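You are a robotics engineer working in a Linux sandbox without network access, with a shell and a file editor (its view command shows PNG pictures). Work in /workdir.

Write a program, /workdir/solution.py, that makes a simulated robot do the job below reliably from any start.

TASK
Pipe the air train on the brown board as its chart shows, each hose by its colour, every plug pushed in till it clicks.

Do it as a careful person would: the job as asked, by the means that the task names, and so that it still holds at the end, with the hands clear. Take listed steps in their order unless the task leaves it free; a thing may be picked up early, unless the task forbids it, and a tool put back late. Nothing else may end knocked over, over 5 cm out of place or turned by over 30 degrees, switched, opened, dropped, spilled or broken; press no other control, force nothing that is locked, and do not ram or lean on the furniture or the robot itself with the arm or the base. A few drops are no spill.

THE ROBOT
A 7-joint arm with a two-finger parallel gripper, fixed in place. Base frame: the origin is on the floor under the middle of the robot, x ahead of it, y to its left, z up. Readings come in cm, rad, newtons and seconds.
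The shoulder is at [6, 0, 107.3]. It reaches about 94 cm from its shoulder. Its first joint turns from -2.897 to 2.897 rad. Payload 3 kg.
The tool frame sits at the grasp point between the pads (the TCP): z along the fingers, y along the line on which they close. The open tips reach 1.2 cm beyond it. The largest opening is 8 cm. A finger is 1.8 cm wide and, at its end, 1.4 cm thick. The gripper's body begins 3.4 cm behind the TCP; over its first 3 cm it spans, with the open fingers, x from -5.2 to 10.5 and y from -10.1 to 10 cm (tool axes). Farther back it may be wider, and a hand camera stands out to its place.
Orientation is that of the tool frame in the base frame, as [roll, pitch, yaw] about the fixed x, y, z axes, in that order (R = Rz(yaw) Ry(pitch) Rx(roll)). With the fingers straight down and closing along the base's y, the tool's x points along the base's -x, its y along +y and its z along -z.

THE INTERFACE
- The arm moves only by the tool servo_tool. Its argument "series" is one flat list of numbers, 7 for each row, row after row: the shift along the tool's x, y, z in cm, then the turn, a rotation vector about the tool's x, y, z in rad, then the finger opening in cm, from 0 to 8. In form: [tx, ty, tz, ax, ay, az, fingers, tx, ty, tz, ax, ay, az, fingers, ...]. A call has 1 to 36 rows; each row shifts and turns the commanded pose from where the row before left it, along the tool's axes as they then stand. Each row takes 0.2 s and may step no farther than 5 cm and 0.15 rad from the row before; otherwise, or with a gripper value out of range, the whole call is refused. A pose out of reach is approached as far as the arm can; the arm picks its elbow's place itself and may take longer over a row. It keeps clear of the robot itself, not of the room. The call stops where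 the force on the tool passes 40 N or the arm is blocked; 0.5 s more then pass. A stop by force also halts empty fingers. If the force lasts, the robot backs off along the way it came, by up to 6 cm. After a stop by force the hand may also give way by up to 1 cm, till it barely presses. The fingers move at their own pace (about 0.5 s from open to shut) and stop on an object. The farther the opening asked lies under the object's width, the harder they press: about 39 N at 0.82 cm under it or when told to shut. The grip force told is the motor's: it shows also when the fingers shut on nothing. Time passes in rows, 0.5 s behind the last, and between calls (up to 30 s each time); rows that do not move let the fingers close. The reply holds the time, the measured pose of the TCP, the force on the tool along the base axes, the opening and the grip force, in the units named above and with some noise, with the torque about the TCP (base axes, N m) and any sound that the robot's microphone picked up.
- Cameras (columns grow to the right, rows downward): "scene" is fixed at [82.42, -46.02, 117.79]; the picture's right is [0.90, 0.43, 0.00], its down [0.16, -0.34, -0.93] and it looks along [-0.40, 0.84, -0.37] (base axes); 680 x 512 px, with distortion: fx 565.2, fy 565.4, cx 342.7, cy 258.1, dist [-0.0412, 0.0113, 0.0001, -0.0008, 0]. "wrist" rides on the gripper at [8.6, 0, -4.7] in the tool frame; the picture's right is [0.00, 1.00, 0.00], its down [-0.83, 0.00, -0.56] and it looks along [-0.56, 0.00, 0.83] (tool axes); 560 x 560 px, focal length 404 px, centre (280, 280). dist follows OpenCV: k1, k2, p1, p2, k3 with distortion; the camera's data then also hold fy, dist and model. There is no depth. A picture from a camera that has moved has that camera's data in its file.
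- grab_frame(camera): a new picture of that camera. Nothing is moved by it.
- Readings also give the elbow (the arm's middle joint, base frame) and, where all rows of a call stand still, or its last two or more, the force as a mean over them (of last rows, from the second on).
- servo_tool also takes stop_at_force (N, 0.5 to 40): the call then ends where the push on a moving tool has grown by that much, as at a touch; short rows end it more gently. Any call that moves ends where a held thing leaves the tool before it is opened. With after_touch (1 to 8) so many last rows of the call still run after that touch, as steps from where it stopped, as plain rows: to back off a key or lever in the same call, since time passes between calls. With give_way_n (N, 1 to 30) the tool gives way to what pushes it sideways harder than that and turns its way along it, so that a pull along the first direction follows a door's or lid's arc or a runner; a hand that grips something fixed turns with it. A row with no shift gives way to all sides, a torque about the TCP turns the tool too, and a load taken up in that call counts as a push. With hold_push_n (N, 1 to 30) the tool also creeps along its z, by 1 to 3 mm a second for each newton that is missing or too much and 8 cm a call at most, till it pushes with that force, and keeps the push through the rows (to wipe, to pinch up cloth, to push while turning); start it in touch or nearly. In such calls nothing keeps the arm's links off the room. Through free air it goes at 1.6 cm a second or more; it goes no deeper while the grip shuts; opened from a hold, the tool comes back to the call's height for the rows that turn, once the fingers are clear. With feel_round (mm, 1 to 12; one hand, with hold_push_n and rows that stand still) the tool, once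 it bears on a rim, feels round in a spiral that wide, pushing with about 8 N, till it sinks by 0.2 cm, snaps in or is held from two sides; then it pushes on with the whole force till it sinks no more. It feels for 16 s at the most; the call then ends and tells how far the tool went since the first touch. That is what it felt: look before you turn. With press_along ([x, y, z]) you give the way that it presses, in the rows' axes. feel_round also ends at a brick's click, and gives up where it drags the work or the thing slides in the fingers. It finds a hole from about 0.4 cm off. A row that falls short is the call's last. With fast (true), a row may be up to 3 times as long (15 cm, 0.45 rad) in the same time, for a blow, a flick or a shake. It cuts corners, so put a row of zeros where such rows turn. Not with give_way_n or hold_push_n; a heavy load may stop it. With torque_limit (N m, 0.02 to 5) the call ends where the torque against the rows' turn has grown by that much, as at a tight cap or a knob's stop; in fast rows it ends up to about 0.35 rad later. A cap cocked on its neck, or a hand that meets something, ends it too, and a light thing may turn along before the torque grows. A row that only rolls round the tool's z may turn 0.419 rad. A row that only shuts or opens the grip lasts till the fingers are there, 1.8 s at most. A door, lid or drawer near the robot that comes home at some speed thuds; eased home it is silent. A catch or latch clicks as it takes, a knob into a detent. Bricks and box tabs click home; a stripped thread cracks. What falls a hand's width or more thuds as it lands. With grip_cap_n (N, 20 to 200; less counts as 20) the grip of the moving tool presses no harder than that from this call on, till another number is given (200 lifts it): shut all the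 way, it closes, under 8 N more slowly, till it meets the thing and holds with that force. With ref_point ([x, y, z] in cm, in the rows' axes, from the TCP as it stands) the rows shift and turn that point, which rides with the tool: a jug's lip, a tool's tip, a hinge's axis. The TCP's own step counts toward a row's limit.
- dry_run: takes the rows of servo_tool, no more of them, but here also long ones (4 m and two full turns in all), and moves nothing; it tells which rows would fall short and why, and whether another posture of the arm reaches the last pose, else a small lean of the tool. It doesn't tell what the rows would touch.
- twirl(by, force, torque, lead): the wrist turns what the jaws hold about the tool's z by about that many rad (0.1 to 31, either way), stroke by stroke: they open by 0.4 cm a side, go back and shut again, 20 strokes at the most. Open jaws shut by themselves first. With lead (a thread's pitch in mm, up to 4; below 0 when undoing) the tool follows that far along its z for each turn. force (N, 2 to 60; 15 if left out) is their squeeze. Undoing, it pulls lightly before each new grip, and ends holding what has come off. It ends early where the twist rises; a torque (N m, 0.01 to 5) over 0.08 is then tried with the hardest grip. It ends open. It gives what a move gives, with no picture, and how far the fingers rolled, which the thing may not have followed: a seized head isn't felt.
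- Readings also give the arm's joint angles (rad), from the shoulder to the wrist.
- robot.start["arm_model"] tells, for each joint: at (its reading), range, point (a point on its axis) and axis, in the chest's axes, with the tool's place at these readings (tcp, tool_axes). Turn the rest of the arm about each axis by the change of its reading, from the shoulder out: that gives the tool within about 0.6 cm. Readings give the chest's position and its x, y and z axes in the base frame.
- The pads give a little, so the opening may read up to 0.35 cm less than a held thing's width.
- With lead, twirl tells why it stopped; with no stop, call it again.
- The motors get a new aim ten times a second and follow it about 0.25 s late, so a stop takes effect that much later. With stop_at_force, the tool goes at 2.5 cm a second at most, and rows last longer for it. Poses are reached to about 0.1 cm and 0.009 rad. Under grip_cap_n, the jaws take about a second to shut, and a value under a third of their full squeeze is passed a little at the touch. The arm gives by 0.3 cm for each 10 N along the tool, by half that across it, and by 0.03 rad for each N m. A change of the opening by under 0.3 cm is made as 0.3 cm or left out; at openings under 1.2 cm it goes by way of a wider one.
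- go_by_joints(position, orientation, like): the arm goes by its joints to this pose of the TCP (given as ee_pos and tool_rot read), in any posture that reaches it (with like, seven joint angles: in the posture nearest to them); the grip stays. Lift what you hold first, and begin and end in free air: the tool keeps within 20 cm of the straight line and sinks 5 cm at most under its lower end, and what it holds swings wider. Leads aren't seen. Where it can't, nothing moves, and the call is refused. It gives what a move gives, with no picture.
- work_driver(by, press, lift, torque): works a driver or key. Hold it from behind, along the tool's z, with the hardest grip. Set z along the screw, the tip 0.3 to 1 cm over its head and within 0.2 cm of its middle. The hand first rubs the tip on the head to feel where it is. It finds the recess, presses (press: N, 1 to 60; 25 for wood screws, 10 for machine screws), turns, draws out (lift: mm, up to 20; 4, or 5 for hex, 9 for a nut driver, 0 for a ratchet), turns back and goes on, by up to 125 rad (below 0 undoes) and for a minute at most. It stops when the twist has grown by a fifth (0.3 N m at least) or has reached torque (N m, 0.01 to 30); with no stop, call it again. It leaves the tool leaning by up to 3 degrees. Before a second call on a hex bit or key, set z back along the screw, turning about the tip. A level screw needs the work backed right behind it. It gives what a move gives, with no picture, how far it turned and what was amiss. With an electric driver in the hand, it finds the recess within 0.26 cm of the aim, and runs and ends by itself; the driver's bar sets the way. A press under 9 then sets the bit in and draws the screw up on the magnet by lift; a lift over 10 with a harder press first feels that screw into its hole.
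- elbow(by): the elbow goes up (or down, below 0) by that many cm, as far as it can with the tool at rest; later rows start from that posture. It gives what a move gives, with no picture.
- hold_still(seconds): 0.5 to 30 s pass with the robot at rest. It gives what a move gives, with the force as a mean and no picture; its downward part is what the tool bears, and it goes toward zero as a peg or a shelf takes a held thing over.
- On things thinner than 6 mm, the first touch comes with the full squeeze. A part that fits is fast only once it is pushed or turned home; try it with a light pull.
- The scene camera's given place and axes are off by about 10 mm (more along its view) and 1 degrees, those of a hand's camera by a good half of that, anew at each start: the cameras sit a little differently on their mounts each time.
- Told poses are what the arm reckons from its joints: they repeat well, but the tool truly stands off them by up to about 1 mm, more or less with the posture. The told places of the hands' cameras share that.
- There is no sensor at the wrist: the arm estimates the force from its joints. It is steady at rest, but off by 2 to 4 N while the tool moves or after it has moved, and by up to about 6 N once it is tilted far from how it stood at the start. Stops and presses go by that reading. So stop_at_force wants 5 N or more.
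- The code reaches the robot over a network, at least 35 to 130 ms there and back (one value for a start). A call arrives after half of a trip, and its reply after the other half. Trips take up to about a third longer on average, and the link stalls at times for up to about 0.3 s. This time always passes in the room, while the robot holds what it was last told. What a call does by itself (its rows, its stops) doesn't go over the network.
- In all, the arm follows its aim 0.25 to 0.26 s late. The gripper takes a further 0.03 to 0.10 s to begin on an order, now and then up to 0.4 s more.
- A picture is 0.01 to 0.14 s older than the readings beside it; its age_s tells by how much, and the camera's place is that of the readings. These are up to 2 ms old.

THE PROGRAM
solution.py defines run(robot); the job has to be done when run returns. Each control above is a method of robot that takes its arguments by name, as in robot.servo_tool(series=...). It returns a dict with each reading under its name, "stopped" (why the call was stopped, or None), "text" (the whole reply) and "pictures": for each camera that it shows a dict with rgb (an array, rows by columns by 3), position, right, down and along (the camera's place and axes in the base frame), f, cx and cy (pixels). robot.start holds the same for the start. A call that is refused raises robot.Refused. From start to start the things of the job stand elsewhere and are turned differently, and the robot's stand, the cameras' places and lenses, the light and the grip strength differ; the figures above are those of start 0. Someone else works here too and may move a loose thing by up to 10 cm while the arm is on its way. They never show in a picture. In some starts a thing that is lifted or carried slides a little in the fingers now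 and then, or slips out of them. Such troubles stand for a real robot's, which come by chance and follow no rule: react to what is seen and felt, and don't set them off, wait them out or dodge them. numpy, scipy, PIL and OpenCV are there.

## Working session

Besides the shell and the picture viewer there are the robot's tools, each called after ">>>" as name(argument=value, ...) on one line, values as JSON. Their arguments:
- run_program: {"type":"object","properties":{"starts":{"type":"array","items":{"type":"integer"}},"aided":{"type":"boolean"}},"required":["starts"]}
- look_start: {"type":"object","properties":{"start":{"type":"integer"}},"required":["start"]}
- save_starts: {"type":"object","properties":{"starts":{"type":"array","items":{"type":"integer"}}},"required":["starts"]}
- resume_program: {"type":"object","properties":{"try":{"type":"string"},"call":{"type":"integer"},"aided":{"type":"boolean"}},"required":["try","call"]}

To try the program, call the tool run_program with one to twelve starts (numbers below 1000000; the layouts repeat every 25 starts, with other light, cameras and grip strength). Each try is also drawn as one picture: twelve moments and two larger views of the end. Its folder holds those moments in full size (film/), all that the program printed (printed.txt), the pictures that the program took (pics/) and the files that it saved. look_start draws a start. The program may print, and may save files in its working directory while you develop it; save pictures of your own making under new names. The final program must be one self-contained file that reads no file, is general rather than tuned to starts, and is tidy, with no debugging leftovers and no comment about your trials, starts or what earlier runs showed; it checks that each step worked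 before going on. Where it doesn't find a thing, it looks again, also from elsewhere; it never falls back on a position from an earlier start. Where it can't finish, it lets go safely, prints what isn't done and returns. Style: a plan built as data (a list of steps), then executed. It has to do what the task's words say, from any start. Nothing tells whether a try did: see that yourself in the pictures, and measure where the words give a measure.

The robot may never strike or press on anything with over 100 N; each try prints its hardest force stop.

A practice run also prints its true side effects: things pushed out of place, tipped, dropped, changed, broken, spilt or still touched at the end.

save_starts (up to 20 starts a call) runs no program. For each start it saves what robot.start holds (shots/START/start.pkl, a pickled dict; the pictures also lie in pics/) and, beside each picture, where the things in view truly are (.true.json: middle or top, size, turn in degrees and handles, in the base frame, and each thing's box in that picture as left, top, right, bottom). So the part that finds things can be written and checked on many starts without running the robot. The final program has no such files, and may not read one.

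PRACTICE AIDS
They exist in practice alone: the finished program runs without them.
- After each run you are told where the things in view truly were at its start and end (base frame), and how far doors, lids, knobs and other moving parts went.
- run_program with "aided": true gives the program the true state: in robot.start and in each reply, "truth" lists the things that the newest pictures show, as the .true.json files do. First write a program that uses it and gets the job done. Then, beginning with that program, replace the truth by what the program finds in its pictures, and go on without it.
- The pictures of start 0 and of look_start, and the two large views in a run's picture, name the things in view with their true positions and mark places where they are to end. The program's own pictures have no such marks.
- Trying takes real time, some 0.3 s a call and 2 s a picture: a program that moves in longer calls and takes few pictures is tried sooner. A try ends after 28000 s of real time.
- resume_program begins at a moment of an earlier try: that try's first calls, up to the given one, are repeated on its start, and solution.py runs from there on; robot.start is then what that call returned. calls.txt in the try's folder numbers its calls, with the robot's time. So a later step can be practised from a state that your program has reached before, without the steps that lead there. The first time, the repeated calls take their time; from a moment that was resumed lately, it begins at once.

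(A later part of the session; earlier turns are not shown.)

```bash
cd /workdir && cat dev/src/f_arm.py dev/src/g_grasp.py
```

```text
# ---------------------------------------------------------------- moving

SAME = Pose(np.zeros(3), np.eye(3))
# The forearm as balls: how far back from the wrist, how far out along the wrist's axis, and the radius.
FOREARM = np.array([(0, 0, 5.5), (0, 7.5, 5.7), (9, 9, 3.7), (16, 7, 3.7), (22, 0, 6.5), (30, 0, 6.5)])

# A joint path, how far the arm keeps from everything along it, and its cost.
Route = namedtuple("Route", "Q room cost")


def rest_of(keys, here):
    """Of the key poses between the first and the last, those that still lie ahead."""
    apart = [np.linalg.norm(np.linspace(a.p, b.p, 9) - here.p, axis=1).min() for a, b in zip(keys, keys[1:])]
    return keys[1 + np.argmin(apart):-1]


class Arm:
    """The robot, with all poses in one working frame: first its base's, then the board's."""

    def __init__(self, robot):
        self.robot, self.reading = robot, robot.start
        self.mount, self.camera_offsets = SAME, []
        self.opening = 8.0
        self.arches, self.sounds = {}, ""
        self.work_in(SAME)

    def work_in(self, origin):
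        self.origin, self.kinematics = origin, Kinematics(self.robot.start, origin)
        self.solids = np.array([(-150, 150, -150, 150, 0, TABLE + 12)]) if origin is SAME else SOLIDS

    @property
    def pose(self):
        told = Pose(np.array(self.reading["ee_pos"]), Rot.from_euler("xyz", self.reading["tool_rot"]).as_matrix())
        return compose(inverse(self.origin), told)

    @property
    def joints(self):
        return np.array(self.reading["joint angles"])

    @property
    def width(self):
        return self.reading["opening"]

    def order(self, control, **arguments):
        """Calls one of the robot's controls, and keeps its readings and what was heard."""
        self.reading = getattr(self.robot, control)(**arguments)
        self.sounds += "".join(line for line in self.reading["text"].splitlines() if line.startswith("heard"))

    def servo(self, rows, **options):
        """Runs rows of shifts and turns; true if nothing stopped them."""
        for first in range(0, len(rows), 36):
            series = [float(x) for row in rows[first:first + 36] for x in (*row, self.opening)]
            self.order("servo_tool", series=series, **options)
            if self.reading["stopped"]:
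                return False
        return True

    def line(self, poses, step=2.0, **options):
        """Moves the tool straight from pose to pose; true if nothing stopped it."""
        rows, at = [], self.pose
        for goal in poses:
            for pose in between(at, goal, step, 0.1):
                shift = compose(inverse(at), pose)
                rows.append([*shift.p, *Rot.from_matrix(shift.R).as_rotvec()])
                at = pose
        return self.servo(rows, **options)

    def grip(self, opening):
        if opening != self.opening:
            self.opening = opening
            self.servo([np.zeros(6)])

    def view(self):
        self.order("hold_still", seconds=0.6)
        picture = self.robot.grab_frame(camera="wrist")["pictures"]["wrist"]
        told = compose(inverse(self.origin), told_pose(picture))
        self.camera_offsets.append(compose(inverse(told), self.pose))
        offset = Pose(np.median([x.p for x in self.camera_offsets], 0),
                      Rot.from_matrix([x.R for x in self.camera_offsets]).mean().as_matrix())
        return View(picture, compose(told, self.mount), compose(told, offset), self.width)

    def arch_boxes(self, but=None, height=99):
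        """Boxes round the hoses that stand up from the board, up to that height."""
        return [np.c_[np.r_[line.min(0)[:2] - 1.5, 0], np.minimum(line.max(0) + 1.5, [99, 99, height])].ravel()
                for colour, line in self.arches.items() if colour != but]

    def link_room(self, Q, boxes):
        """For each posture, how far wrist and elbow keep from the workplace, and the forearm from these boxes too."""
        p, R, P, A = self.kinematics.forward(Q)
        wrist = p[:, None] - np.array([[13.5], [22]]) * R[:, None, :, 2]
        forearm = P[:, 5:6] - FOREARM[:, :1] * A[:, 4:5] + FOREARM[:, 1:2] * A[:, 5:6]
        return np.c_[gap(wrist, self.solids) - 5.5, gap(P[:, 3], self.solids) - 8.5,
                     gap(forearm, np.vstack([self.solids, *boxes])) - FOREARM[:, 2]].min(1)

    def path_room(self, Q, hand, boxes):
        """For each posture, how far arm and hand keep from the workplace and these boxes; None if not far enough.

        Near its ends, a path may be as tight as they are.
        """
        p, R, _, _ = self.kinematics.forward(Q)
        room = np.minimum(gap(placed(hand, p, R), np.vstack([self.solids, *boxes])).min(1), self.link_room(Q, boxes))
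        along = np.r_[0, np.cumsum(np.linalg.norm(np.diff(p, axis=0), axis=1))]
        needed = np.minimum(room[0] + 0.1 * along, room[-1] + 0.1 * (along[-1] - along)) - 0.3
        return room if (room >= np.minimum(needed, 1.2)).all() else None

    def is_free(self, q):
        """Whether a posture keeps clear of the joints' stops, the workplace and the plugs that stand in it."""
        return self.kinematics.margin(q) > 0.12 and self.link_room(q, self.arch_boxes(height=16)) > 0.5

    def postures(self, pose):
        return list(filter(self.is_free, self.kinematics.postures(pose))) if self.kinematics.may_reach(pose) else []

    def entries(self, before, pose):
        """Free postures at the first pose from which the tool can go straight on to the second."""
        found = [self.kinematics.nudged(q, before) for q in self.postures(pose)]
        return [q for q in found if self.is_free(q) and np.linalg.norm(self.kinematics.forward(q)[0] - before.p) < 0.1]

    def paths(self, first, keys, lasts, steady):
        """Joint paths through the key poses, the cheapest first: each with its cost and how far the tool turns off."""
        poses = [pose for a, b in zip(keys, keys[1:]) for pose in between(a, b, 4.0, 0.2)]
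        found = []
        for last in lasts:
            count = max(1, int(np.abs(last - first).max() / 0.25 / len(poses)))
            fine = [x for a, b in zip([keys[0]] + poses, poses) for x in between(a, b, 4.0 / count, 0.2 / count)]
            Q, cost = self.kinematics.follow(fine, first, last, steady)
            off = Rot.from_matrix(self.kinematics.forward(Q)[1] @ np.array([x.R.T for x in fine]))
            found.append((np.vstack([first, Q]), cost, off.magnitude().max()))
        return sorted(found, key=lambda path: path[1])

    def route(self, first, ways, lasts, load=(), hose=None):
        """The first way of key poses on which the arm is clear of all but the hose that it holds, or None.

        A held hose is kept steady if it can be, and never twisted if its other end is fast.
        Where no way is clear, the arm may brush the standing hoses.
        """
        hand, brushing = np.vstack([hand_points(1.5 if hose else self.opening), *load]), None
        for rank, (steady, keys) in enumerate(product([True, False] if hose else [False], ways)):
            for Q, cost, off in self.paths(first, keys, lasts, steady):
                if cost > 400 or np.abs(np.diff(Q, axis=0)).max() > 1.2 or (hose in self.arches and off > 1.2):
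                    continue
                if (room := self.path_room(Q, hand, self.arch_boxes(hose))) is not None:
                    return Route(Q, room, cost + 15 * rank)
                if not brushing and (room := self.path_room(Q, hand, self.arch_boxes(hose, 15))) is not None:
                    brushing = Route(Q, room, cost + 200)
        return brushing

    def entries_for(self, grasp, ways, hose, load=()):
        """Postures before a grasp from which the hose can be carried on by one of the ways, the best first."""
        lasts = self.postures(ways[0][-1])[:4]
        routes = [(q, self.route(self.kinematics.nudged(q, ways[0][0]), ways, lasts, load, hose))
                  for q in self.entries(grasp.before, grasp.pose)[:6 * bool(lasts)]]
        return [q for q, _ in sorted((x for x in routes if x[1]), key=lambda x: x[1].cost)]

    def detours(self, goal):
        """Ways to the goal: straight, then ever farther round by the front and over the top."""
        yield []
        if self.solids is SOLIDS:
            for front, height in [(-13, 14), (-17, 22), (99, 24), (-22, 34), (99, 44)]:
                yield [Pose(np.array([p[0], min(p[1], front), max(p[2], height)]), R) for p, R in (self.pose, goal)]

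    def travel(self, goal, ways=None, postures=None, load=(), hose=None):
        """Goes to the goal by the joints, through the poses of one of the ways."""
        lasts = (postures or self.postures(goal))[:8]
        for _ in range(4):
            keyed = [[self.pose, *way, goal] for way in ways or self.detours(goal)]
            if not (route := self.route(self.joints, keyed, lasts, load, hose)):
                break
            if self._follow(route.Q, goal, np.clip(route.room - 0.8, 0.4, 2.0 if hose else 4.0)):
                return
            ways = ways and [rest_of(keys, self.pose) for keys in keyed]
        raise NoWay("the arm finds no clear way to its next pose")

    def _follow(self, Q, goal, leeway):
        """Runs a joint path in a few straight pieces that stray no more than leeway; false if the arm left it."""
        p, R, _, _ = self.kinematics.forward(Q)
        poses = [*map(Pose, p[:-1], R[:-1]), goal]
        corners = np.array([[0, -10, -4], [0, 10, -4], [10, 0, -5], [0, 0, 2.0]])
        planned, i = placed(corners, p, R), 0
        while i < len(Q) - 1:
            j = i + 1
            while j + 1 < len(Q) and np.abs(Q[j + 1] - Q[i]).max() < 1.3:
                straight = placed(corners, *self.kinematics.forward(np.linspace(Q[i], Q[j + 1], j + 2 - i))[:2])
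                if (np.linalg.norm(straight - planned[i:j + 2], axis=2).max(1) > leeway[i:j + 2]).any():
                    break
                j += 1
            # With the upper arm upright, the robot may settle in quite another posture.
            while i + 1 < j < len(Q) - 1 and abs(Q[j, 1]) < 0.06:
                j -= 1
            while j > i and not self._go(poses[j], Q[j]):
                j = (i + j) // 2
            if j == i:
                j += 1
                self.line([poses[j]], step=1.5, stop_at_force=15)
            if self.reading["stopped"]:
                raise Trouble(f"a move ended early ({self.reading['stopped']})")
            if np.abs(self.joints - Q[j]).max() > 0.6 or np.linalg.norm(self.pose.p - poses[j].p) > 1:
                return False
            i = j
        return True

    def _go(self, pose, posture):
        """One move by the joints; false if the robot refuses it."""
        p, R = compose(self.origin, pose)
        with suppress(self.robot.Refused):
            self.order("go_by_joints", position=p.tolist(), orientation=Rot.from_matrix(R).as_euler("xyz").tolist(),
                       like=posture.tolist())
            return True
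        return False


# ---------------------------------------------------------------- grasps

# A plug is gripped slantwise, so that the same grip serves on the table and over a socket.
GRIP_BACK, GRIP_DEPTH, SLANT = 3.35, 0.85, np.radians(45)
HELD = Plug(np.array([GRIP_BACK - GRIP_DEPTH, 0, GRIP_BACK + GRIP_DEPTH]) / np.sqrt(2), unit([1, 0, 1]))
SLOTS = [(left[1] + right[0]) / 2 for left, right in zip(HEADS, HEADS[1:])]


class Grasp(namedtuple("Grasp", "pose way opening")):
    """Where the hand shuts, along which way it comes, and how far it is open till then."""

    @property
    def approach(self):
        """From the side, the hand comes in on a slight downward slope."""
        return unit(self.way + 0.6 * self.pose.R[:, 2] * (self.way[2] > -0.5))

    @property
    def before(self):
        return Pose(self.pose.p - 6 * self.approach, self.pose.R)

    def room(self, solids):
        """How far the hand keeps from the solids while it comes in; the fingertips may skim the table."""
        p, R = self.pose.p - np.multiply.outer([0, 1.5, 3, 6], self.approach), self.pose.R
        if lowest_tip(self.pose, self.opening) < 0.03:
            return -1.0
        fingers = clearance(finger_boxes(self.opening), 0.5, p[:3], R, solids[1:])
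        return min(fingers + 0.1, clearance(PALM_BOXES, 1.2, p, R, solids))

    def clutter(self, balls, palm=0.1):
        """How deep, in all, the fingers would dig into these balls or pinch them; the palm counts less."""
        local = (balls[:, :3] - self.pose.p + np.multiply.outer([0, 1, 2, 4], self.approach)[:, None]) @ self.pose.R
        jaws = [(-0.9, 0.9, -self.opening / 2, self.opening / 2, -3.4, 1.2), *finger_boxes(self.opening)]
        return sum(weight * np.maximum(balls[:, 3] + 0.1 - gap(local, boxes).min(0), 0).sum()
                   for boxes, weight in [(jaws, 1.0), (PALM_BOXES, palm)])

    def hose_room(self, line):
        """How far the gripper's body keeps from the hose along that line."""
        fine = np.linspace(line[:-1], line[1:], 4)
        return gap((fine - self.pose.p) @ self.pose.R, PALM_BOXES).min() - HOSE_RADIUS

    def resembles(self, other, angle=0.2):
        shift = compose(inverse(self.pose), other.pose)
        return np.linalg.norm(shift.p) < 1.0 and Rot.from_matrix(shift.R).magnitude() < angle


def grasp_at(point, axis, way, slant, depth, opening, camera=1):
    """The hand comes along way, leans by slant toward axis, and closes across both."""
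    way = unit(way - axis * (way @ axis))
    R = frame(np.sin(slant) * axis + np.cos(slant) * way, camera * (np.cos(slant) * axis - np.sin(slant) * way))
    pose = Pose(point - depth * way, R)
    return Grasp(raised(pose, np.clip(0.06 - lowest_tip(pose, opening), 0, 0.3)), way, opening)


def plug_grasp(plug, way, slant=SLANT, opening=3.4):
    return grasp_at(plug.at(GRIP_BACK), plug.axis, way, slant, GRIP_DEPTH, opening)


def skewed(plug, way, degrees):
    """The plug as jaws that are turned about way will straighten it."""
    axis = turn(way * np.radians(degrees)) @ plug.axis
    return Plug(plug.at(GRIP_BACK) + GRIP_BACK * axis, axis)


def ways_onto(axis):
    """Directions from which a hand might come onto something with this axis, each with a cost."""
    usual = -UP if abs(axis[2]) < 0.75 else heading(0)
    usual = unit(usual - axis * (usual @ axis))
    return [(turn(axis * np.radians(roll)) @ usual, abs(roll) / 20)
            for roll in (0, 6, -6, 12, -12, 20, -20, 30, -30, 40, -40, 55, -55, 70, -70, 90, -90)]


def upright(held, yaw, tip):
    """The tool pose that holds the plug tip down at that place, the hand facing along the heading."""
    R = frame(-UP, -heading(yaw)) @ frame(held.axis, np.array([1.0, 0, -1])).T
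    return Pose(tip - R @ held.tip, R)


def carry_ways(grasp, plug, goal, high=False):
    """Lists of key poses that take a grasped plug upright and to the goal: before the units, then high over them."""
    hangs = plug.axis[2] < -0.7
    # A plug that hangs lower than the units' heads may be caught under one.
    out = -4 * grasp.way if not hangs else 2 * UP if plug.at(2.4)[2] > 9.5 else 0.7 * UP - 2 * grasp.way
    first = Pose(grasp.pose.p + out, grasp.pose.R)
    facing = grasp.way if hangs else -plug.axis
    R = upright(plug.moved(inverse(grasp.pose)), np.arctan2(-facing[0], facing[1]), UP).R
    s, d, z = first.p
    before_board, ways = np.clip(s, BOARD[0] - 12, BOARD[1] + 12), []
    for front, higher in [] if high else [(-8.5, 0), (-11.5, 0), (-14.5, 0), (-14.5, 6)][1 - hangs:]:
        height = max(goal.p[2], z) + higher
        place = np.array([s, np.clip(d, -14.5, front) if s == before_board or d < front else d, height])
        ways.append([first, *[Pose(np.r_[place[:2], z], first.R)] * int(hangs), Pose(place, R),
                     *[Pose(np.array([before_board, front, height]), R)] * int(s != before_board),
                     Pose(np.array([goal.p[0], min(goal.p[1], front), height]), goal.R), goal])
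    for front, higher in [(-9, 7), (-13, 9), (-16, 15)][not high:]:
        height = max(goal.p[2], z) + higher
        ways.append([first, *(Pose(np.array([s, x, height]), first.R) for x in (d, min(d, front))),
                     Pose(np.array([goal.p[0], front, height]), goal.R), goal])
    return ways


def hanging_place(socket, yaw, hang):
    """Where the other plug's middle comes to hang, if the hand seats one with that heading."""
    return SOCKETS[socket] + UP + turn(0.85 * yaw * UP) @ hang


def hanging_cost(socket, other, yaw, hang):
    """How awkward it is to leave the hose's other end hanging there: best free and high before the units."""
    s, d, z = hanging_place(socket, yaw, hang)
    here, onward = SOCKETS[socket][0], np.sign(SOCKETS[other][0] - SOCKETS[socket][0])
    cost = 0.4 * max(0.0, (here - s) * onward) + 0.8 * np.clip(5.6 - z, -0.5, 2.5)
    cost += 2.2 * max(0.0, 3.2 - np.hypot(*hang[:2])) ** 2
    if s < HEADS[-1][1] + 1:
        left, right = sorted([s, here + 0.8 * (s - here)])
        slot = any(left - 1 < x < right + 1 for x in SLOTS) or s < HEADS[0][0]
        return cost + max(0.0, d + 5.0) * (2.5 if slot else 1.2)
    return cost + 0.6 * max(0.0, d + 3.0)


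def lies_flat(ends):
    """Whether the hose lies on the table, as far as it isn't held up by an end that is fast."""
    line = ends[0].line[:20]
    on_table = all(end.line[:, 2].min() > -1 for end in ends)
    return bool(on_table and line[:, 2].max() < 3.2 and gap(line, BOARD).min() > 0.1)


def sliding(pivot, angle, shift):
    """The level motion that turns by angle about pivot, then shifts."""
    spin = turn(UP * angle)
    return Pose(pivot + shift - spin @ pivot, spin)
```

```bash
cd /workdir && cat dev/src/h_job.py dev/src/i_choose.py
```

```text
# ---------------------------------------------------------------- what is known of the job, and looking

# What the chart shows. The black hose's other end is fixed to the pump.
CHART = {"red": ("FLOW OUT", "FOAM IN"), "yellow": ("FOAM OUT", "TRAP IN"), "green": ("TRAP OUT", "METER IN"),
         "blue": ("DRYER OUT", "FLOW IN"), "black": ("DRYER IN",)}

# Views as (turned left, sloping down) in degrees, the best first.
FROM_ABOVE = [(0, 68), (-35, 58), (35, 58), (20, 80), (-20, 80), (60, 60), (-60, 60), (0, 50), (-25, 42), (25, 42)]
FROM_FRONT = [(0, 25), (-28, 25), (28, 25), (-14, 40), (14, 40), (0, 50), (-40, 40), (40, 40)]
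STATIONS = [np.array([s, d, 0.0]) for s, d in [(-22, -9), (5, -11), (30, -11), (55, -4)]]


def seat(socket):
    return Plug(SOCKETS[socket] - PIN_END * UP, -UP)


def balls_of(ends):
    return np.vstack([np.zeros((0, 4))] + [end.balls for end in ends])


class Watcher:
    """Finds the board and the hoses, and keeps track of which plugs are in."""

    def __init__(self, robot):
        self.arm = Arm(robot)
        self.seated = set()
        self.ends = {colour: [] for colour in CHART}
        self.hanging = dict.fromkeys(CHART)
        self.under = set()

    def free_sockets(self, colour):
        return [socket for socket in CHART[colour] if socket not in self.seated]

    def other_balls(self, colour):
        return balls_of(end for other, ends in self.ends.items() if other != colour for end in ends)

    def anchor(self, colour):
        """Where one end of the hose is fast, or None."""
        fast = [SOCKETS[socket] for socket in CHART[colour] if socket in self.seated]
        return PUMP_OUTLET if colour == "black" else fast[0] if fast else None

    def obstacles(self, but=()):
        """The workplace with the plugs that stand in it."""
        standing = [(s - r, s + r, -r, r, z, z + height) for s, _, z in map(SOCKETS.get, self.seated - set(but))
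                    for r, height in [(0.8, 2.4), (0.45, 3.4), (0.2, 4.4)]]
        return np.vstack([SOLIDS, *standing])

    def look_from(self, pose):
        """A view from that pose, or None where the hand has no room or the arm can't get there."""
        arm = self.arm
        if gap(placed(hand_points(8.0), *pose), np.vstack([arm.solids, *arm.arch_boxes()])).min() > 1.5:
            with suppress(NoWay):
                arm.travel(pose)
                return arm.view()
        return None

    def look_round(self, target, angles, distance, count=3):
        self.arm.grip(8.0)
        views = []
        for yaw, slope in np.radians(angles):
            direction = np.cos(slope) * heading(yaw) - np.sin(slope) * UP
            poses = (look_pose(target, direction, distance * farther, -heading(yaw)) for farther in (1, 1.25))
            views += islice(filter(None, map(self.look_from, poses)), 1)
            if len(views) == count:
                break
        return views

    def find_board(self):
        """Finds the row of sockets, and from it the board's frame."""
        arm = self.arm
        arm.work_in(SAME)
        scene, shoulder = told_pose(arm.robot.start["pictures"]["scene"]), arm.kinematics.shoulder
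        aim = scene.p + scene.R[:, 2] * (TABLE + 6 - scene.p[2]) / scene.R[2, 2]
        bearing = np.arctan2(*(aim - shoulder)[1::-1])
        for reach, swing in product((57, 45, 68), (0, -0.4, 0.4, -0.8, 0.8, -1.3, 1.3, -1.8, 1.8)):
            out = heading(bearing + swing - np.pi / 2)
            view = self.look_from(look_pose(np.r_[shoulder[:2], TABLE + 10] + reach * out, 0.35 * out - UP, 38, -out))
            if board := view and guess_board(view, shoulder):
                return arm.work_in(board)
        raise Trouble("the board's sockets are not to be seen")

    def measure_board(self):
        """Refines the board's frame, and finds how the hand camera sits on its mount."""
        arm, views = self.arm, []
        arm.mount = SAME
        for s, yaw, slope, distance in [(18, 0, 75, 36), (6, -50, 62, 26), (12, 60, 75, 31), (30, 50, 62, 26),
                                        (24, -60, 75, 31), (28, 0, 42, 24), (18, 0, 50, 32), (7, 0, 42, 24)]:
            views += self.look_round(np.array([s, 0, 10.0]), [(yaw, slope)], distance)
        arm.mount, correction = calibrate(views)
        arm.work_in(compose(arm.origin, correction))

    def sight(self, colour, views, box, plugless=False):
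        """Notes the hose's loose ends if the views show a plug in the box; with plugless, else any stretch of it."""
        ends = find_ends(views, colour, box, self.obstacles(), len(self.free_sockets(colour)))
        if plugless and not ends and len(line := find_line(views, colour, box)) > 12:
            anchor = self.anchor(colour)
            backward = anchor is not None and np.linalg.norm(line[[0, -1], :2] - anchor[:2], axis=1).argmax()
            ends = [End(None, line[::-1] if backward else line)]
        self.ends[colour] = ends or self.ends[colour]
        return ends

    def find_hoses(self):
        """Notes where each hose lies, and which lies under which."""
        self.arm.arches["black"] = PUMP_OUTLET + [[-1, 0, 3], [-3, 0, 4]]
        views = [view for station in STATIONS for view in self.look_round(station, FROM_ABOVE, 38, 2)]
        found = [colour for colour in CHART if self.sight(colour, views, (*TABLE_TOP[:3], 22, 0.3, 2.4), True)]
        hidden = {(a, b): hidden_by(views, b, self.ends[a]) for a, b in permutations(found, 2) if b != "black"}
        self.under = {(a, b) for a, b in hidden if hidden[a, b] > hidden.get((b, a), 9) + 0.3}

    def order(self):
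        """The colours as listed, but a hose that lies on another before that one."""
        left, order = list(CHART), []
        while left:
            order.append(min(left, key=lambda colour: any((colour, other) in self.under for other in left)))
            left.remove(order[-1])
        return order

    def locate(self, colour):
        """Looks for the hose's loose ends, first where they were, then everywhere. Returns the views."""
        anchor = self.anchor(colour)
        if self.hanging[colour] is not None:
            expected, _, z = self.hanging[colour]
            opposite, z = anchor[0] + np.copysign(HANG_ASIDE, anchor[0] - expected), max(z, 3) + 2
            for s, z, distance, reach in [(expected, z, 23, 9), (opposite, z, 23, 9), (anchor[0], 14, 38, 22)]:
                views = self.look_round(np.array([s, -3.5, z]), FROM_FRONT, distance)
                self.confirm(colour, views)
                if self.sight(colour, views, (s - reach, s + reach, -13, 3, 0.3, z + 12)):
                    return views
        targets = [self.middle(colour)] if self.ends[colour] else [] if anchor is None else [anchor]
        targets += sorted(STATIONS, key=lambda station: np.linalg.norm(station - (targets + STATIONS)[0]))
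        for target in targets:
            for _ in range(3):
                views = self.look_round(target, FROM_ABOVE, 33)
                box = (target[0] - 24, target[0] + 24, TABLE_TOP[2] - 2, target[1] + 22, 0.3, 16)
                ends = self.sight(colour, views, box, True)
                if not ends or np.linalg.norm(self.middle(colour) - target) < (9 if ends[0].plug else 3):
                    break
                target = self.middle(colour)
            if ends:
                for other in CHART:
                    near = np.linalg.norm(balls_of(self.ends[other])[:, :3] - target, axis=1) < 16
                    if other != colour and near.any():
                        self.sight(other, views, (*box[:5], 2.7))
                return views
        raise Trouble(f"the {colour} hose is not to be seen")

    def middle(self, colour):
        """The middle of the loose part of a hose, as last seen."""
        points = balls_of(End(plug, line[:16] if plug else line) for plug, line in self.ends[colour])[:, :3]
        return np.clip((points.min(0) + points.max(0)) / 2, (TABLE_TOP[0], TABLE_TOP[2], 0), (TABLE_TOP[1], 15, 10))

    def stands(self, colour, socket, views):
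        """Whether the views show a plug of that colour home in the socket; None if they don't show the place."""
        views = [view for view in views if view.sight(seat(socket).at(np.array([1.8, 4.5])))[2].all()]
        if len(views) < 2:
            return None
        plug = fit_plug(views, colour, seat(socket))
        off = plug.at(2.4) - seat(socket).at(2.4)
        return likeness(views, colour, *plug)[0] > 0.45 and np.hypot(*off[:2]) < 0.6 and off[2] < 0.45

    def confirm(self, colour, views):
        """Checks that the hose's plugs which have clicked still stand in their sockets."""
        for socket in self.seated & set(CHART[colour]):
            if self.stands(colour, socket, views) not in (None, True):
                self.note_out(colour, socket)
                raise Trouble(f"the {colour} plug doesn't stand in {socket}")

    def note_in(self, colour, socket, hanging):
        """Notes a seated plug, and where the hose's other one hangs if that is still loose."""
        other = self.anchor(colour) if hanging is None else hanging
        self.seated.add(socket)
        self.ends[colour], self.hanging[colour] = [], hanging
        self.arm.arches[colour] = arch(SOCKETS[socket] + 3.4 * UP, other + 3 * UP)

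    def note_out(self, colour, socket):
        self.seated.discard(socket)
        self.ends[colour], self.hanging[colour] = [End(None, SOCKETS[socket][None])], None
        if self.anchor(colour) is None:
            self.arm.arches.pop(colour, None)


# ---------------------------------------------------------------- choosing how to take and where to put

# A plug to take: how the jaws are skewed on it, the grasp, how its other end will hang (None if that is fast),
# and the socket that it stands in, if any; then the postures to come in, its new socket and the hand's heading there.
Pick = namedtuple("Pick", "plug skew grasp hang out_of postures socket yaw", defaults=[None] * 4)
# A place to take a hose by: which end is wanted, how far along the hose from that end's plug, and whether at the bend.
Handle = namedtuple("Handle", "point axis radius wanted arc by_bend")
# A hose to move: its handle, the grasp, the postures to come in, and the key poses to its new place.
Move = namedtuple("Move", "handle grasp postures way")
SLIDE_HEIGHT = 4.0
# Where a held plug's tip waits, from its socket.
WAITING = np.array([0.0, -8.5, 2.5])


def best_first(options, *tests):
    """Yields (cost, thing) in the order of the costs. Each test gives a further cost and a new thing, or None."""
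    queue = sorted((cost, rank, 0, thing) for rank, (cost, thing) in enumerate(options))
    while queue:
        cost, rank, passed, thing = heapq.heappop(queue)
        if passed == len(tests):
            yield cost, thing
        elif result := tests[passed](thing):
            heapq.heappush(queue, (cost + result[0], rank, passed + 1, result[1]))


class Planner(Watcher):
    """Chooses grasps and ways. It remembers grasps that missed, handles that were tried, and awkward hangs."""

    def __init__(self, robot):
        super().__init__(robot)
        self.missed = []
        self.tried, self.awkward = ({colour: [] for colour in CHART} for _ in range(2))

    def placements(self, colour, held, hang):
        """Sockets and headings for the held plug that hand and arm reach with ease, with costs, the best first."""
        free, options = self.free_sockets(colour) if hang is None else CHART[colour], []
        obstacles = self.obstacles(free)
        hoses = np.vstack([np.zeros((0, 3)), *(line for other, line in self.arm.arches.items() if other != colour)])
        for socket, yaw in product(free, np.radians(np.arange(-80, 81, 10))):
            pose = upright(held, yaw, seat(socket).tip)
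            brushed = gap((hoses - pose.p) @ pose.R, [*PALM_BOXES, WRIST_BOX]) < HOSE_RADIUS
            cost = abs(yaw) + 0.06 * brushed.sum()
            if hang is not None:
                cost += hanging_cost(socket, free[1 - free.index(socket)], yaw, hang)
                s, d, _ = hanging_place(socket, yaw, hang)
                cost += 3 * sum(abs(s - x[0]) < 2.5 and d > x[1] - 1.2 for x in self.awkward[colour])
            options.append((cost, (socket, yaw)))

        def room(place):
            pose = upright(held, place[1], seat(place[0]).tip)
            least = clearance((*finger_boxes(2.0), *PALM_BOXES), 0.6, *pose, obstacles)
            return 60 * max(0.0, 0.3 - least), place

        def ease(place):
            poses = [upright(held, place[1], tip) for tip in (seat(place[0]).tip, SOCKETS[place[0]] + WAITING)]
            least = min(max(map(self.arm.kinematics.margin, self.arm.postures(pose)), default=0) for pose in poses)
            return least and (10 * max(0.0, 0.4 - least), place)

        return best_first(options, room, ease)

    def completed(self, colour, pick):
        """The pick with a socket to which the arm can carry the plug, and the cost of that; or None."""
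        plug = skewed(pick.plug, pick.grasp.way, pick.skew)
        held = plug.moved(inverse(pick.grasp.pose))
        for cost, (socket, yaw) in islice(self.placements(colour, held, pick.hang), 3):
            ways = carry_ways(pick.grasp, plug, upright(held, yaw, SOCKETS[socket] + WAITING), pick.out_of)
            if postures := self.arm.entries_for(pick.grasp, ways, colour, [held.tip]):
                return cost, pick._replace(postures=postures, socket=socket, yaw=yaw)
        return None

    def onward_costs(self, colour):
        """For each loose end, how much worse it is to seat it first than the other one."""
        ends = self.ends[colour]
        if self.anchor(colour) is not None or not ends[0].plug:
            return np.zeros(len(ends))
        hangs = [end.hang for end in ends] + [np.array([-np.sign(ends[0].hang[0]) * HANG_ASIDE, 0, -HANG_LOWER])]
        costs = np.array([next(self.placements(colour, HELD, hang), [99])[0] for hang in hangs[:2]])
        return (costs - costs.min())[:len(ends)]

    def choose_pick(self, colour):
        """The best slanted grasp on a loose plug, or None."""
        obstacles, balls, options, blocked = self.obstacles(), balls_of(sum(self.ends.values(), [])), [], []
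        for end, onward in zip(self.ends[colour], self.onward_costs(colour)):
            if not end.plug or onward > 4.6 + 2.5 * len(self.tried[colour]):
                continue
            around = end.without_stretch(balls, end.plug.at(2.4))
            hang = end.hang if self.anchor(colour) is None else None
            for (way, cost), skew, slant, opening in product(
                    ways_onto(end.plug.axis), (0, 8, -8, 16, -16, 24, -24), (45, 49, 40, 54, 35, 59), (3.4, 2.4)):
                cost += onward + abs(skew) / 8 + abs(slant - 45) / 6 + 0.6 * (opening < 3)
                if opening > 2.1 + 0.035 * abs(skew):
                    options.append((cost, (end, around, hang, way, skew, np.radians(slant), opening)))

        def fits(option):
            end, around, hang, way, skew, slant, opening = option
            grasp = plug_grasp(skewed(end.plug, way, skew), way, slant, opening)
            # A plug that hangs swings away as soon as the gripper's body touches its hose.
            pushes = max(0.0, 0.35 * (end.plug.axis[2] < -0.5) - grasp.hose_room(end.line[:12]))
            missed = sum(map(grasp.resembles, self.missed))
            if pushes > 0.45 or missed > 1 or not self.arm.kinematics.may_reach(grasp.pose):
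                return None
            if (clutter := grasp.clutter(around)) > 0.2 or (room := grasp.room(obstacles)) < 0.2:
                return None
            cost = 6 * clutter + 8 * pushes + 2 * missed + (3 + 6 * bool(self.missed)) * max(0.0, 0.7 - room)
            return cost, Pick(end.plug, skew, grasp, hang)

        for _, pick in best_first(options, fits):
            if len(blocked) < 6 and not any(pick.grasp.resembles(grasp, 0.35) for grasp in blocked):
                if self.arm.entries(pick.grasp.before, pick.grasp.pose):
                    if result := self.completed(colour, pick):
                        return result[1]
                    blocked.append(pick.grasp)
        return None

    def choose_reseat(self, colour):
        """A grasp on the hose's one seated plug, to seat it anew so that the other one hangs within reach; or None."""
        other, = self.free_sockets(colour)
        socket, = self.seated & set(CHART[colour])
        toward = np.sign(SOCKETS[other] - SOCKETS[socket])[0]
        usual = SOCKETS[socket] + [toward * HANG_ASIDE, 0, -HANG_LOWER]
        place = usual if self.hanging[colour] is None else self.hanging[colour]
        self.awkward[colour].append(place)
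        for seen in (end.plug.at(2.4) for end in self.ends[colour] if end.plug and end.plug.axis[2] < -0.5):
            # A plug that is caught on or behind the units doesn't show how it would hang if it were free.
            if seen[2] < SOCKETS[socket][2] - 1 and (seen[1] < 0.5 or seen[0] > BOARD[1]):
                place = self.awkward[colour][-1] = seen
        balls, options = balls_of(end for end in self.ends[colour] if end.plug), []
        balls = balls[np.linalg.norm(balls[:, :2] - SOCKETS[socket][:2], axis=1) > 1.2]
        for yaw in np.radians(np.arange(-50, 51, 10)):
            grasp = plug_grasp(seat(socket), heading(yaw), SLANT, 2.2)
            pick = Pick(seat(socket), 0, grasp, turn(-yaw * UP) @ (place - SOCKETS[socket] - UP), socket)
            if grasp.room(self.obstacles([socket])) > 0.3:
                cost = abs(yaw) + 6 * grasp.clutter(balls, palm=0.02) + 2 * sum(map(grasp.resembles, self.missed))
                options.append((cost + next(self.placements(colour, HELD, pick.hang), [99])[0], pick))
        results = (self.completed(colour, pick) for _, pick in best_first(options))
        return next((result[1] for result in results if result), None)

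    def suits(self, plug):
        """Whether a plug that lay about so could be grasped slantwise and turned upright, with some leeway."""
        level = Plug(np.r_[plug.tip[:2], 0.72], unit(plug.axis * [1, 1, 0]))
        grasps = [plug_grasp(skewed(level, UP, skew), -UP) for skew in (0, -20, 20)]
        return (level.axis[1] < 0.5 and all(self.arm.kinematics.may_reach(grasp.before, 3.5) for grasp in grasps)
                and clearance(PALM_BOXES, 1.2, *grasps[0].pose, SOLIDS[1:]) > 1.2 and grasps[0].room(SOLIDS) > 0.5
                and all(self.arm.postures(grasp.pose) for grasp in grasps))

    def resting_places(self, colour, aside):
        """Where before the board a plug could be laid, with the hose's other one that far aside; the best first."""
        others, places = self.other_balls(colour)[:, :3], []
        for s, sign in product(range(-5, 50, 5), (1, -1)):
            plug, partner = (Plug(np.array([s, -13 + sign * share * aside, 1.1]), np.array([sign, 0, 0.0]))
                             for share in (-0.35, 0.35))
            cost = (np.abs(others - plug.at(10))[:, :2] < [15, 9]).all(1).sum() + abs(s - 25)
            if colour != "black" or (s < 10 and sign > 0):
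                places.append((cost + 50 * (not self.suits(plug)) + 25 * (not self.suits(partner)), plug))
        return [plug for _, plug in best_first(places)]

    def handles(self, colour):
        """Places on the table to take the hose by, each with a cost."""
        ends, loose, flat, out = self.ends[colour], self.anchor(colour) is None, lies_flat(self.ends[colour]), []
        for wanted, onward in zip(ends, self.onward_costs(colour)):
            for end in ends:
                if end.plug:
                    arc = -2 if end is wanted else HOSE_LENGTH + 2
                    out.append((onward + 3 * (not flat) + 5 * (arc > 0),
                                Handle(end.plug.at(2.7), end.plug.axis, 0.72, wanted, arc, False)))
            first = 0 if wanted.plug or not loose else max(0, HOSE_LENGTH - len(wanted.line)) // 2
            for k in range(2, min(len(wanted.line) - 2, HOSE_LENGTH if loose else 13)):
                point, axis, arc = wanted.line[k], unit(wanted.line[k - 1] - wanted.line[k + 1]), first + k
                if 0 < point[2] < 1.0:
                    point, axis = np.r_[point[:2], HOSE_RADIUS], unit(axis * [1, 1, 0])
                off_middle = abs(arc - HOSE_LENGTH / 2)
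                out.append((onward + min(1.5 + arc / 4 + 3 * (loose and not flat), 3 + off_middle / 2, 7),
                            Handle(point, axis, HOSE_RADIUS, wanted, arc, loose and off_middle < 10)))
        return [(cost, handle) for cost, handle in out if handle.point[2] > 0 and inland(handle.point) > 0.5]

    def handle_grasps(self, colour):
        """Handles, each with a grasp by which the hose can be moved, the best first."""
        obstacles, balls, options = self.obstacles(), balls_of(sum(self.ends.values(), [])), []
        for (cost, handle), skew, slant, camera in product(
                self.handles(colour), (0, 20, -20), np.radians([0, 25, -25, 48, -48]), (1, -1)):
            cost += 2 * sum(np.linalg.norm(handle.point - x) < 2.5 for x in self.tried[colour])
            options.append((cost + abs(slant) * 2 + abs(skew) / 12, (handle, skew, slant, camera)))

        def fits(option):
            handle, skew, slant, camera = option
            way, opening = ways_onto(handle.axis)[0][0], 2 * handle.radius + 1.3 + 0.03 * abs(skew)
            depth = 1.2 * np.cos(slant) + 0.9 * abs(np.sin(slant)) - min(0.8, handle.point[2] - 0.06)
            axis = turn(way * np.radians(skew)) @ handle.axis
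            grasp = grasp_at(handle.point, axis, way, slant, depth, opening, camera)
            if not self.arm.kinematics.may_reach(grasp.before) or grasp.room(obstacles) < 0.4:
                return None
            end = min(self.ends[colour], key=lambda end: np.linalg.norm(end.balls[:, :3] - handle.point, axis=1).min())
            return 5 * grasp.clutter(end.without_stretch(balls, handle.point)), (handle, grasp)

        return ((handle, grasp) for _, (handle, grasp) in best_first(options, fits)
                if self.arm.entries(grasp.before, grasp.pose))

    def swings(self, colour, points, heavy, pivot, outward):
        """Turns about pivot and shifts that leave the points clear, and the heavy ones inland; the best first.

        What lies at the pivot can be drawn outward, but hardly be pushed, or slip sideways.
        """
        rest = cKDTree(np.vstack([self.other_balls(colour)[:, :2], [999, 999]]))
        anchor, options = self.anchor(colour), []
        for angle in np.radians(np.arange(-96, 97, 6)):
            spin = turn(UP * angle)
            shifts = lattice((-1, 24, -1, 1, 0, 0), 1.0) @ frame(UP, spin @ outward).T
            moved = (pivot + shifts[:, None] + (points - pivot) @ spin.T) * [1, 1, 0]
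            fine = (gap(moved, [BOARD, CHART_STAND]).min(1) > 1.0) & (inland(moved) > np.where(heavy, 3.0, -8)).all(1)
            if anchor is not None:
                fine &= np.linalg.norm(moved[:, 0] - anchor, axis=1) < HOSE_LENGTH - 5
            crowding = np.maximum(0, 3.5 - rest.query(moved[..., :2], distance_upper_bound=4)[0]) * (1 + 3 * heavy)
            costs = np.linalg.norm(moved - points * [1, 1, 0], axis=2).mean(1) + 8 * crowding.mean(1)
            costs += (np.maximum(0, np.where(heavy, 6, 1) - inland(moved)) * np.where(heavy, 1.6, 0.6)).max(1)
            options += [(cost, (angle, shift)) for cost, shift in zip(costs[fine], shifts[fine]) if cost < 32]
        return [swing for _, swing in best_first(options)]

    def slides(self, colour, handle, grasp):
        """For a hose that lies flat: key poses that slide it to where it suits.

        Held by a plug or by its bend, the hose swings round the other of the two, and draws that after it.
        """
        ends, wanted = self.ends[colour], handle.wanted
        plug = wanted.plug or Plug(wanted.line[0], unit(wanted.line[0] - wanted.line[2]))
        plugs = [end.plug.at(back) for end in ends if end.plug for back in (1.0, 3.0)]
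        points = np.vstack([*plugs, wanted.line[:HOSE_LENGTH if self.anchor(colour) is None else 8:3]])
        pivot = plug.at(2.4) if handle.by_bend else wanted.line[:HOSE_LENGTH // 2 + 1][-1]
        beside = [plug.at(2.4) - end.plug.at(2.4) for end in ends if end.plug and end is not wanted]
        heavy = np.arange(len(points)) < len(plugs)
        for angle, shift in self.swings(colour, points, heavy, pivot, handle.point - pivot):
            motions = [sliding(pivot, angle * share, shift * share) for share in np.linspace(0, 1, 5)]
            step = plug.moved(motions[-1]).at(2.4) - plug.at(2.4)
            parted = all(np.linalg.norm(x) > 3.6 or (step @ unit(x) > 4.5 and handle.arc < 9) for x in beside)
            clear = min(gap(placed(points * [1, 1, 0], *motion), BOARD).min() for motion in motions[2:]) > -0.1
            if np.linalg.norm(step) + 12 * abs(angle) > 4 and parted and clear and self.suits(plug.moved(motions[-1])):
                poses = [compose(motion, grasp.pose) for motion in motions]
                yield [raised(pose, SLIDE_HEIGHT) for pose in poses] + poses[-1:]

    def lifts(self, colour, handle, grasp):
        """Key poses that lift the hose clear of everything, and lay it down along the board."""
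        plug, height = handle.wanted.plug, 14 if colour == "black" else 30
        aside = handle.wanted.hang[0] * np.sign(HOSE_LENGTH / 2 - handle.arc) if plug else HANG_ASIDE
        hold = compose(inverse(Pose(handle.point, frame(grasp.way, handle.axis))), grasp.pose)
        first, back = raised(grasp.pose, SLIDE_HEIGHT), SLEEVE_END + min(handle.arc, HOSE_LENGTH - handle.arc)
        for place, side in product(self.resting_places(colour, np.copysign(HANG_ASIDE, aside)), (1, -1)):
            if handle.by_bend:
                goal = compose(Pose(place.at(19), frame(-UP, side * heading(0))), hold)
                over = Pose(goal.p + 14 * place.axis + (height - 5) * UP, goal.R)
            else:
                goal = compose(Pose(place.at(back), frame(-UP, place.axis)), hold)
                over = raised(goal, height)
            drawn = 8 * (side < 0) * unit((self.arm.kinematics.shoulder - first.p) * [1, 1, 0])
            yield [first, Pose(np.r_[(first.p + drawn)[:2], over.p[2] + 3], first.R), over, raised(goal, 3), goal]

    def choose_move(self, colour):
        """How to take the hose to a better place. It is slid if it lies flat, till that has been tried enough."""
        grasps = list(islice(self.handle_grasps(colour), 10))
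        kinds = [self.slides, self.lifts] if len(self.tried[colour]) < 3 else [self.lifts, self.slides]
        for ways, (handle, grasp) in product(kinds if lies_flat(self.ends[colour]) else [self.lifts], grasps):
            reached = (way for way in islice(ways(colour, handle, grasp), 16) if all(
                Grasp(pose, -UP, grasp.opening).room(SOLIDS) > 0.3 and self.arm.postures(pose) for pose in way[::-1]))
            for way in islice(reached, 3):
                if postures := self.arm.entries_for(grasp, [way[:-1]], colour):
                    return Move(handle, grasp, postures, way)
        raise Trouble(f"the hand can't bring the {colour} hose to a better place")
```

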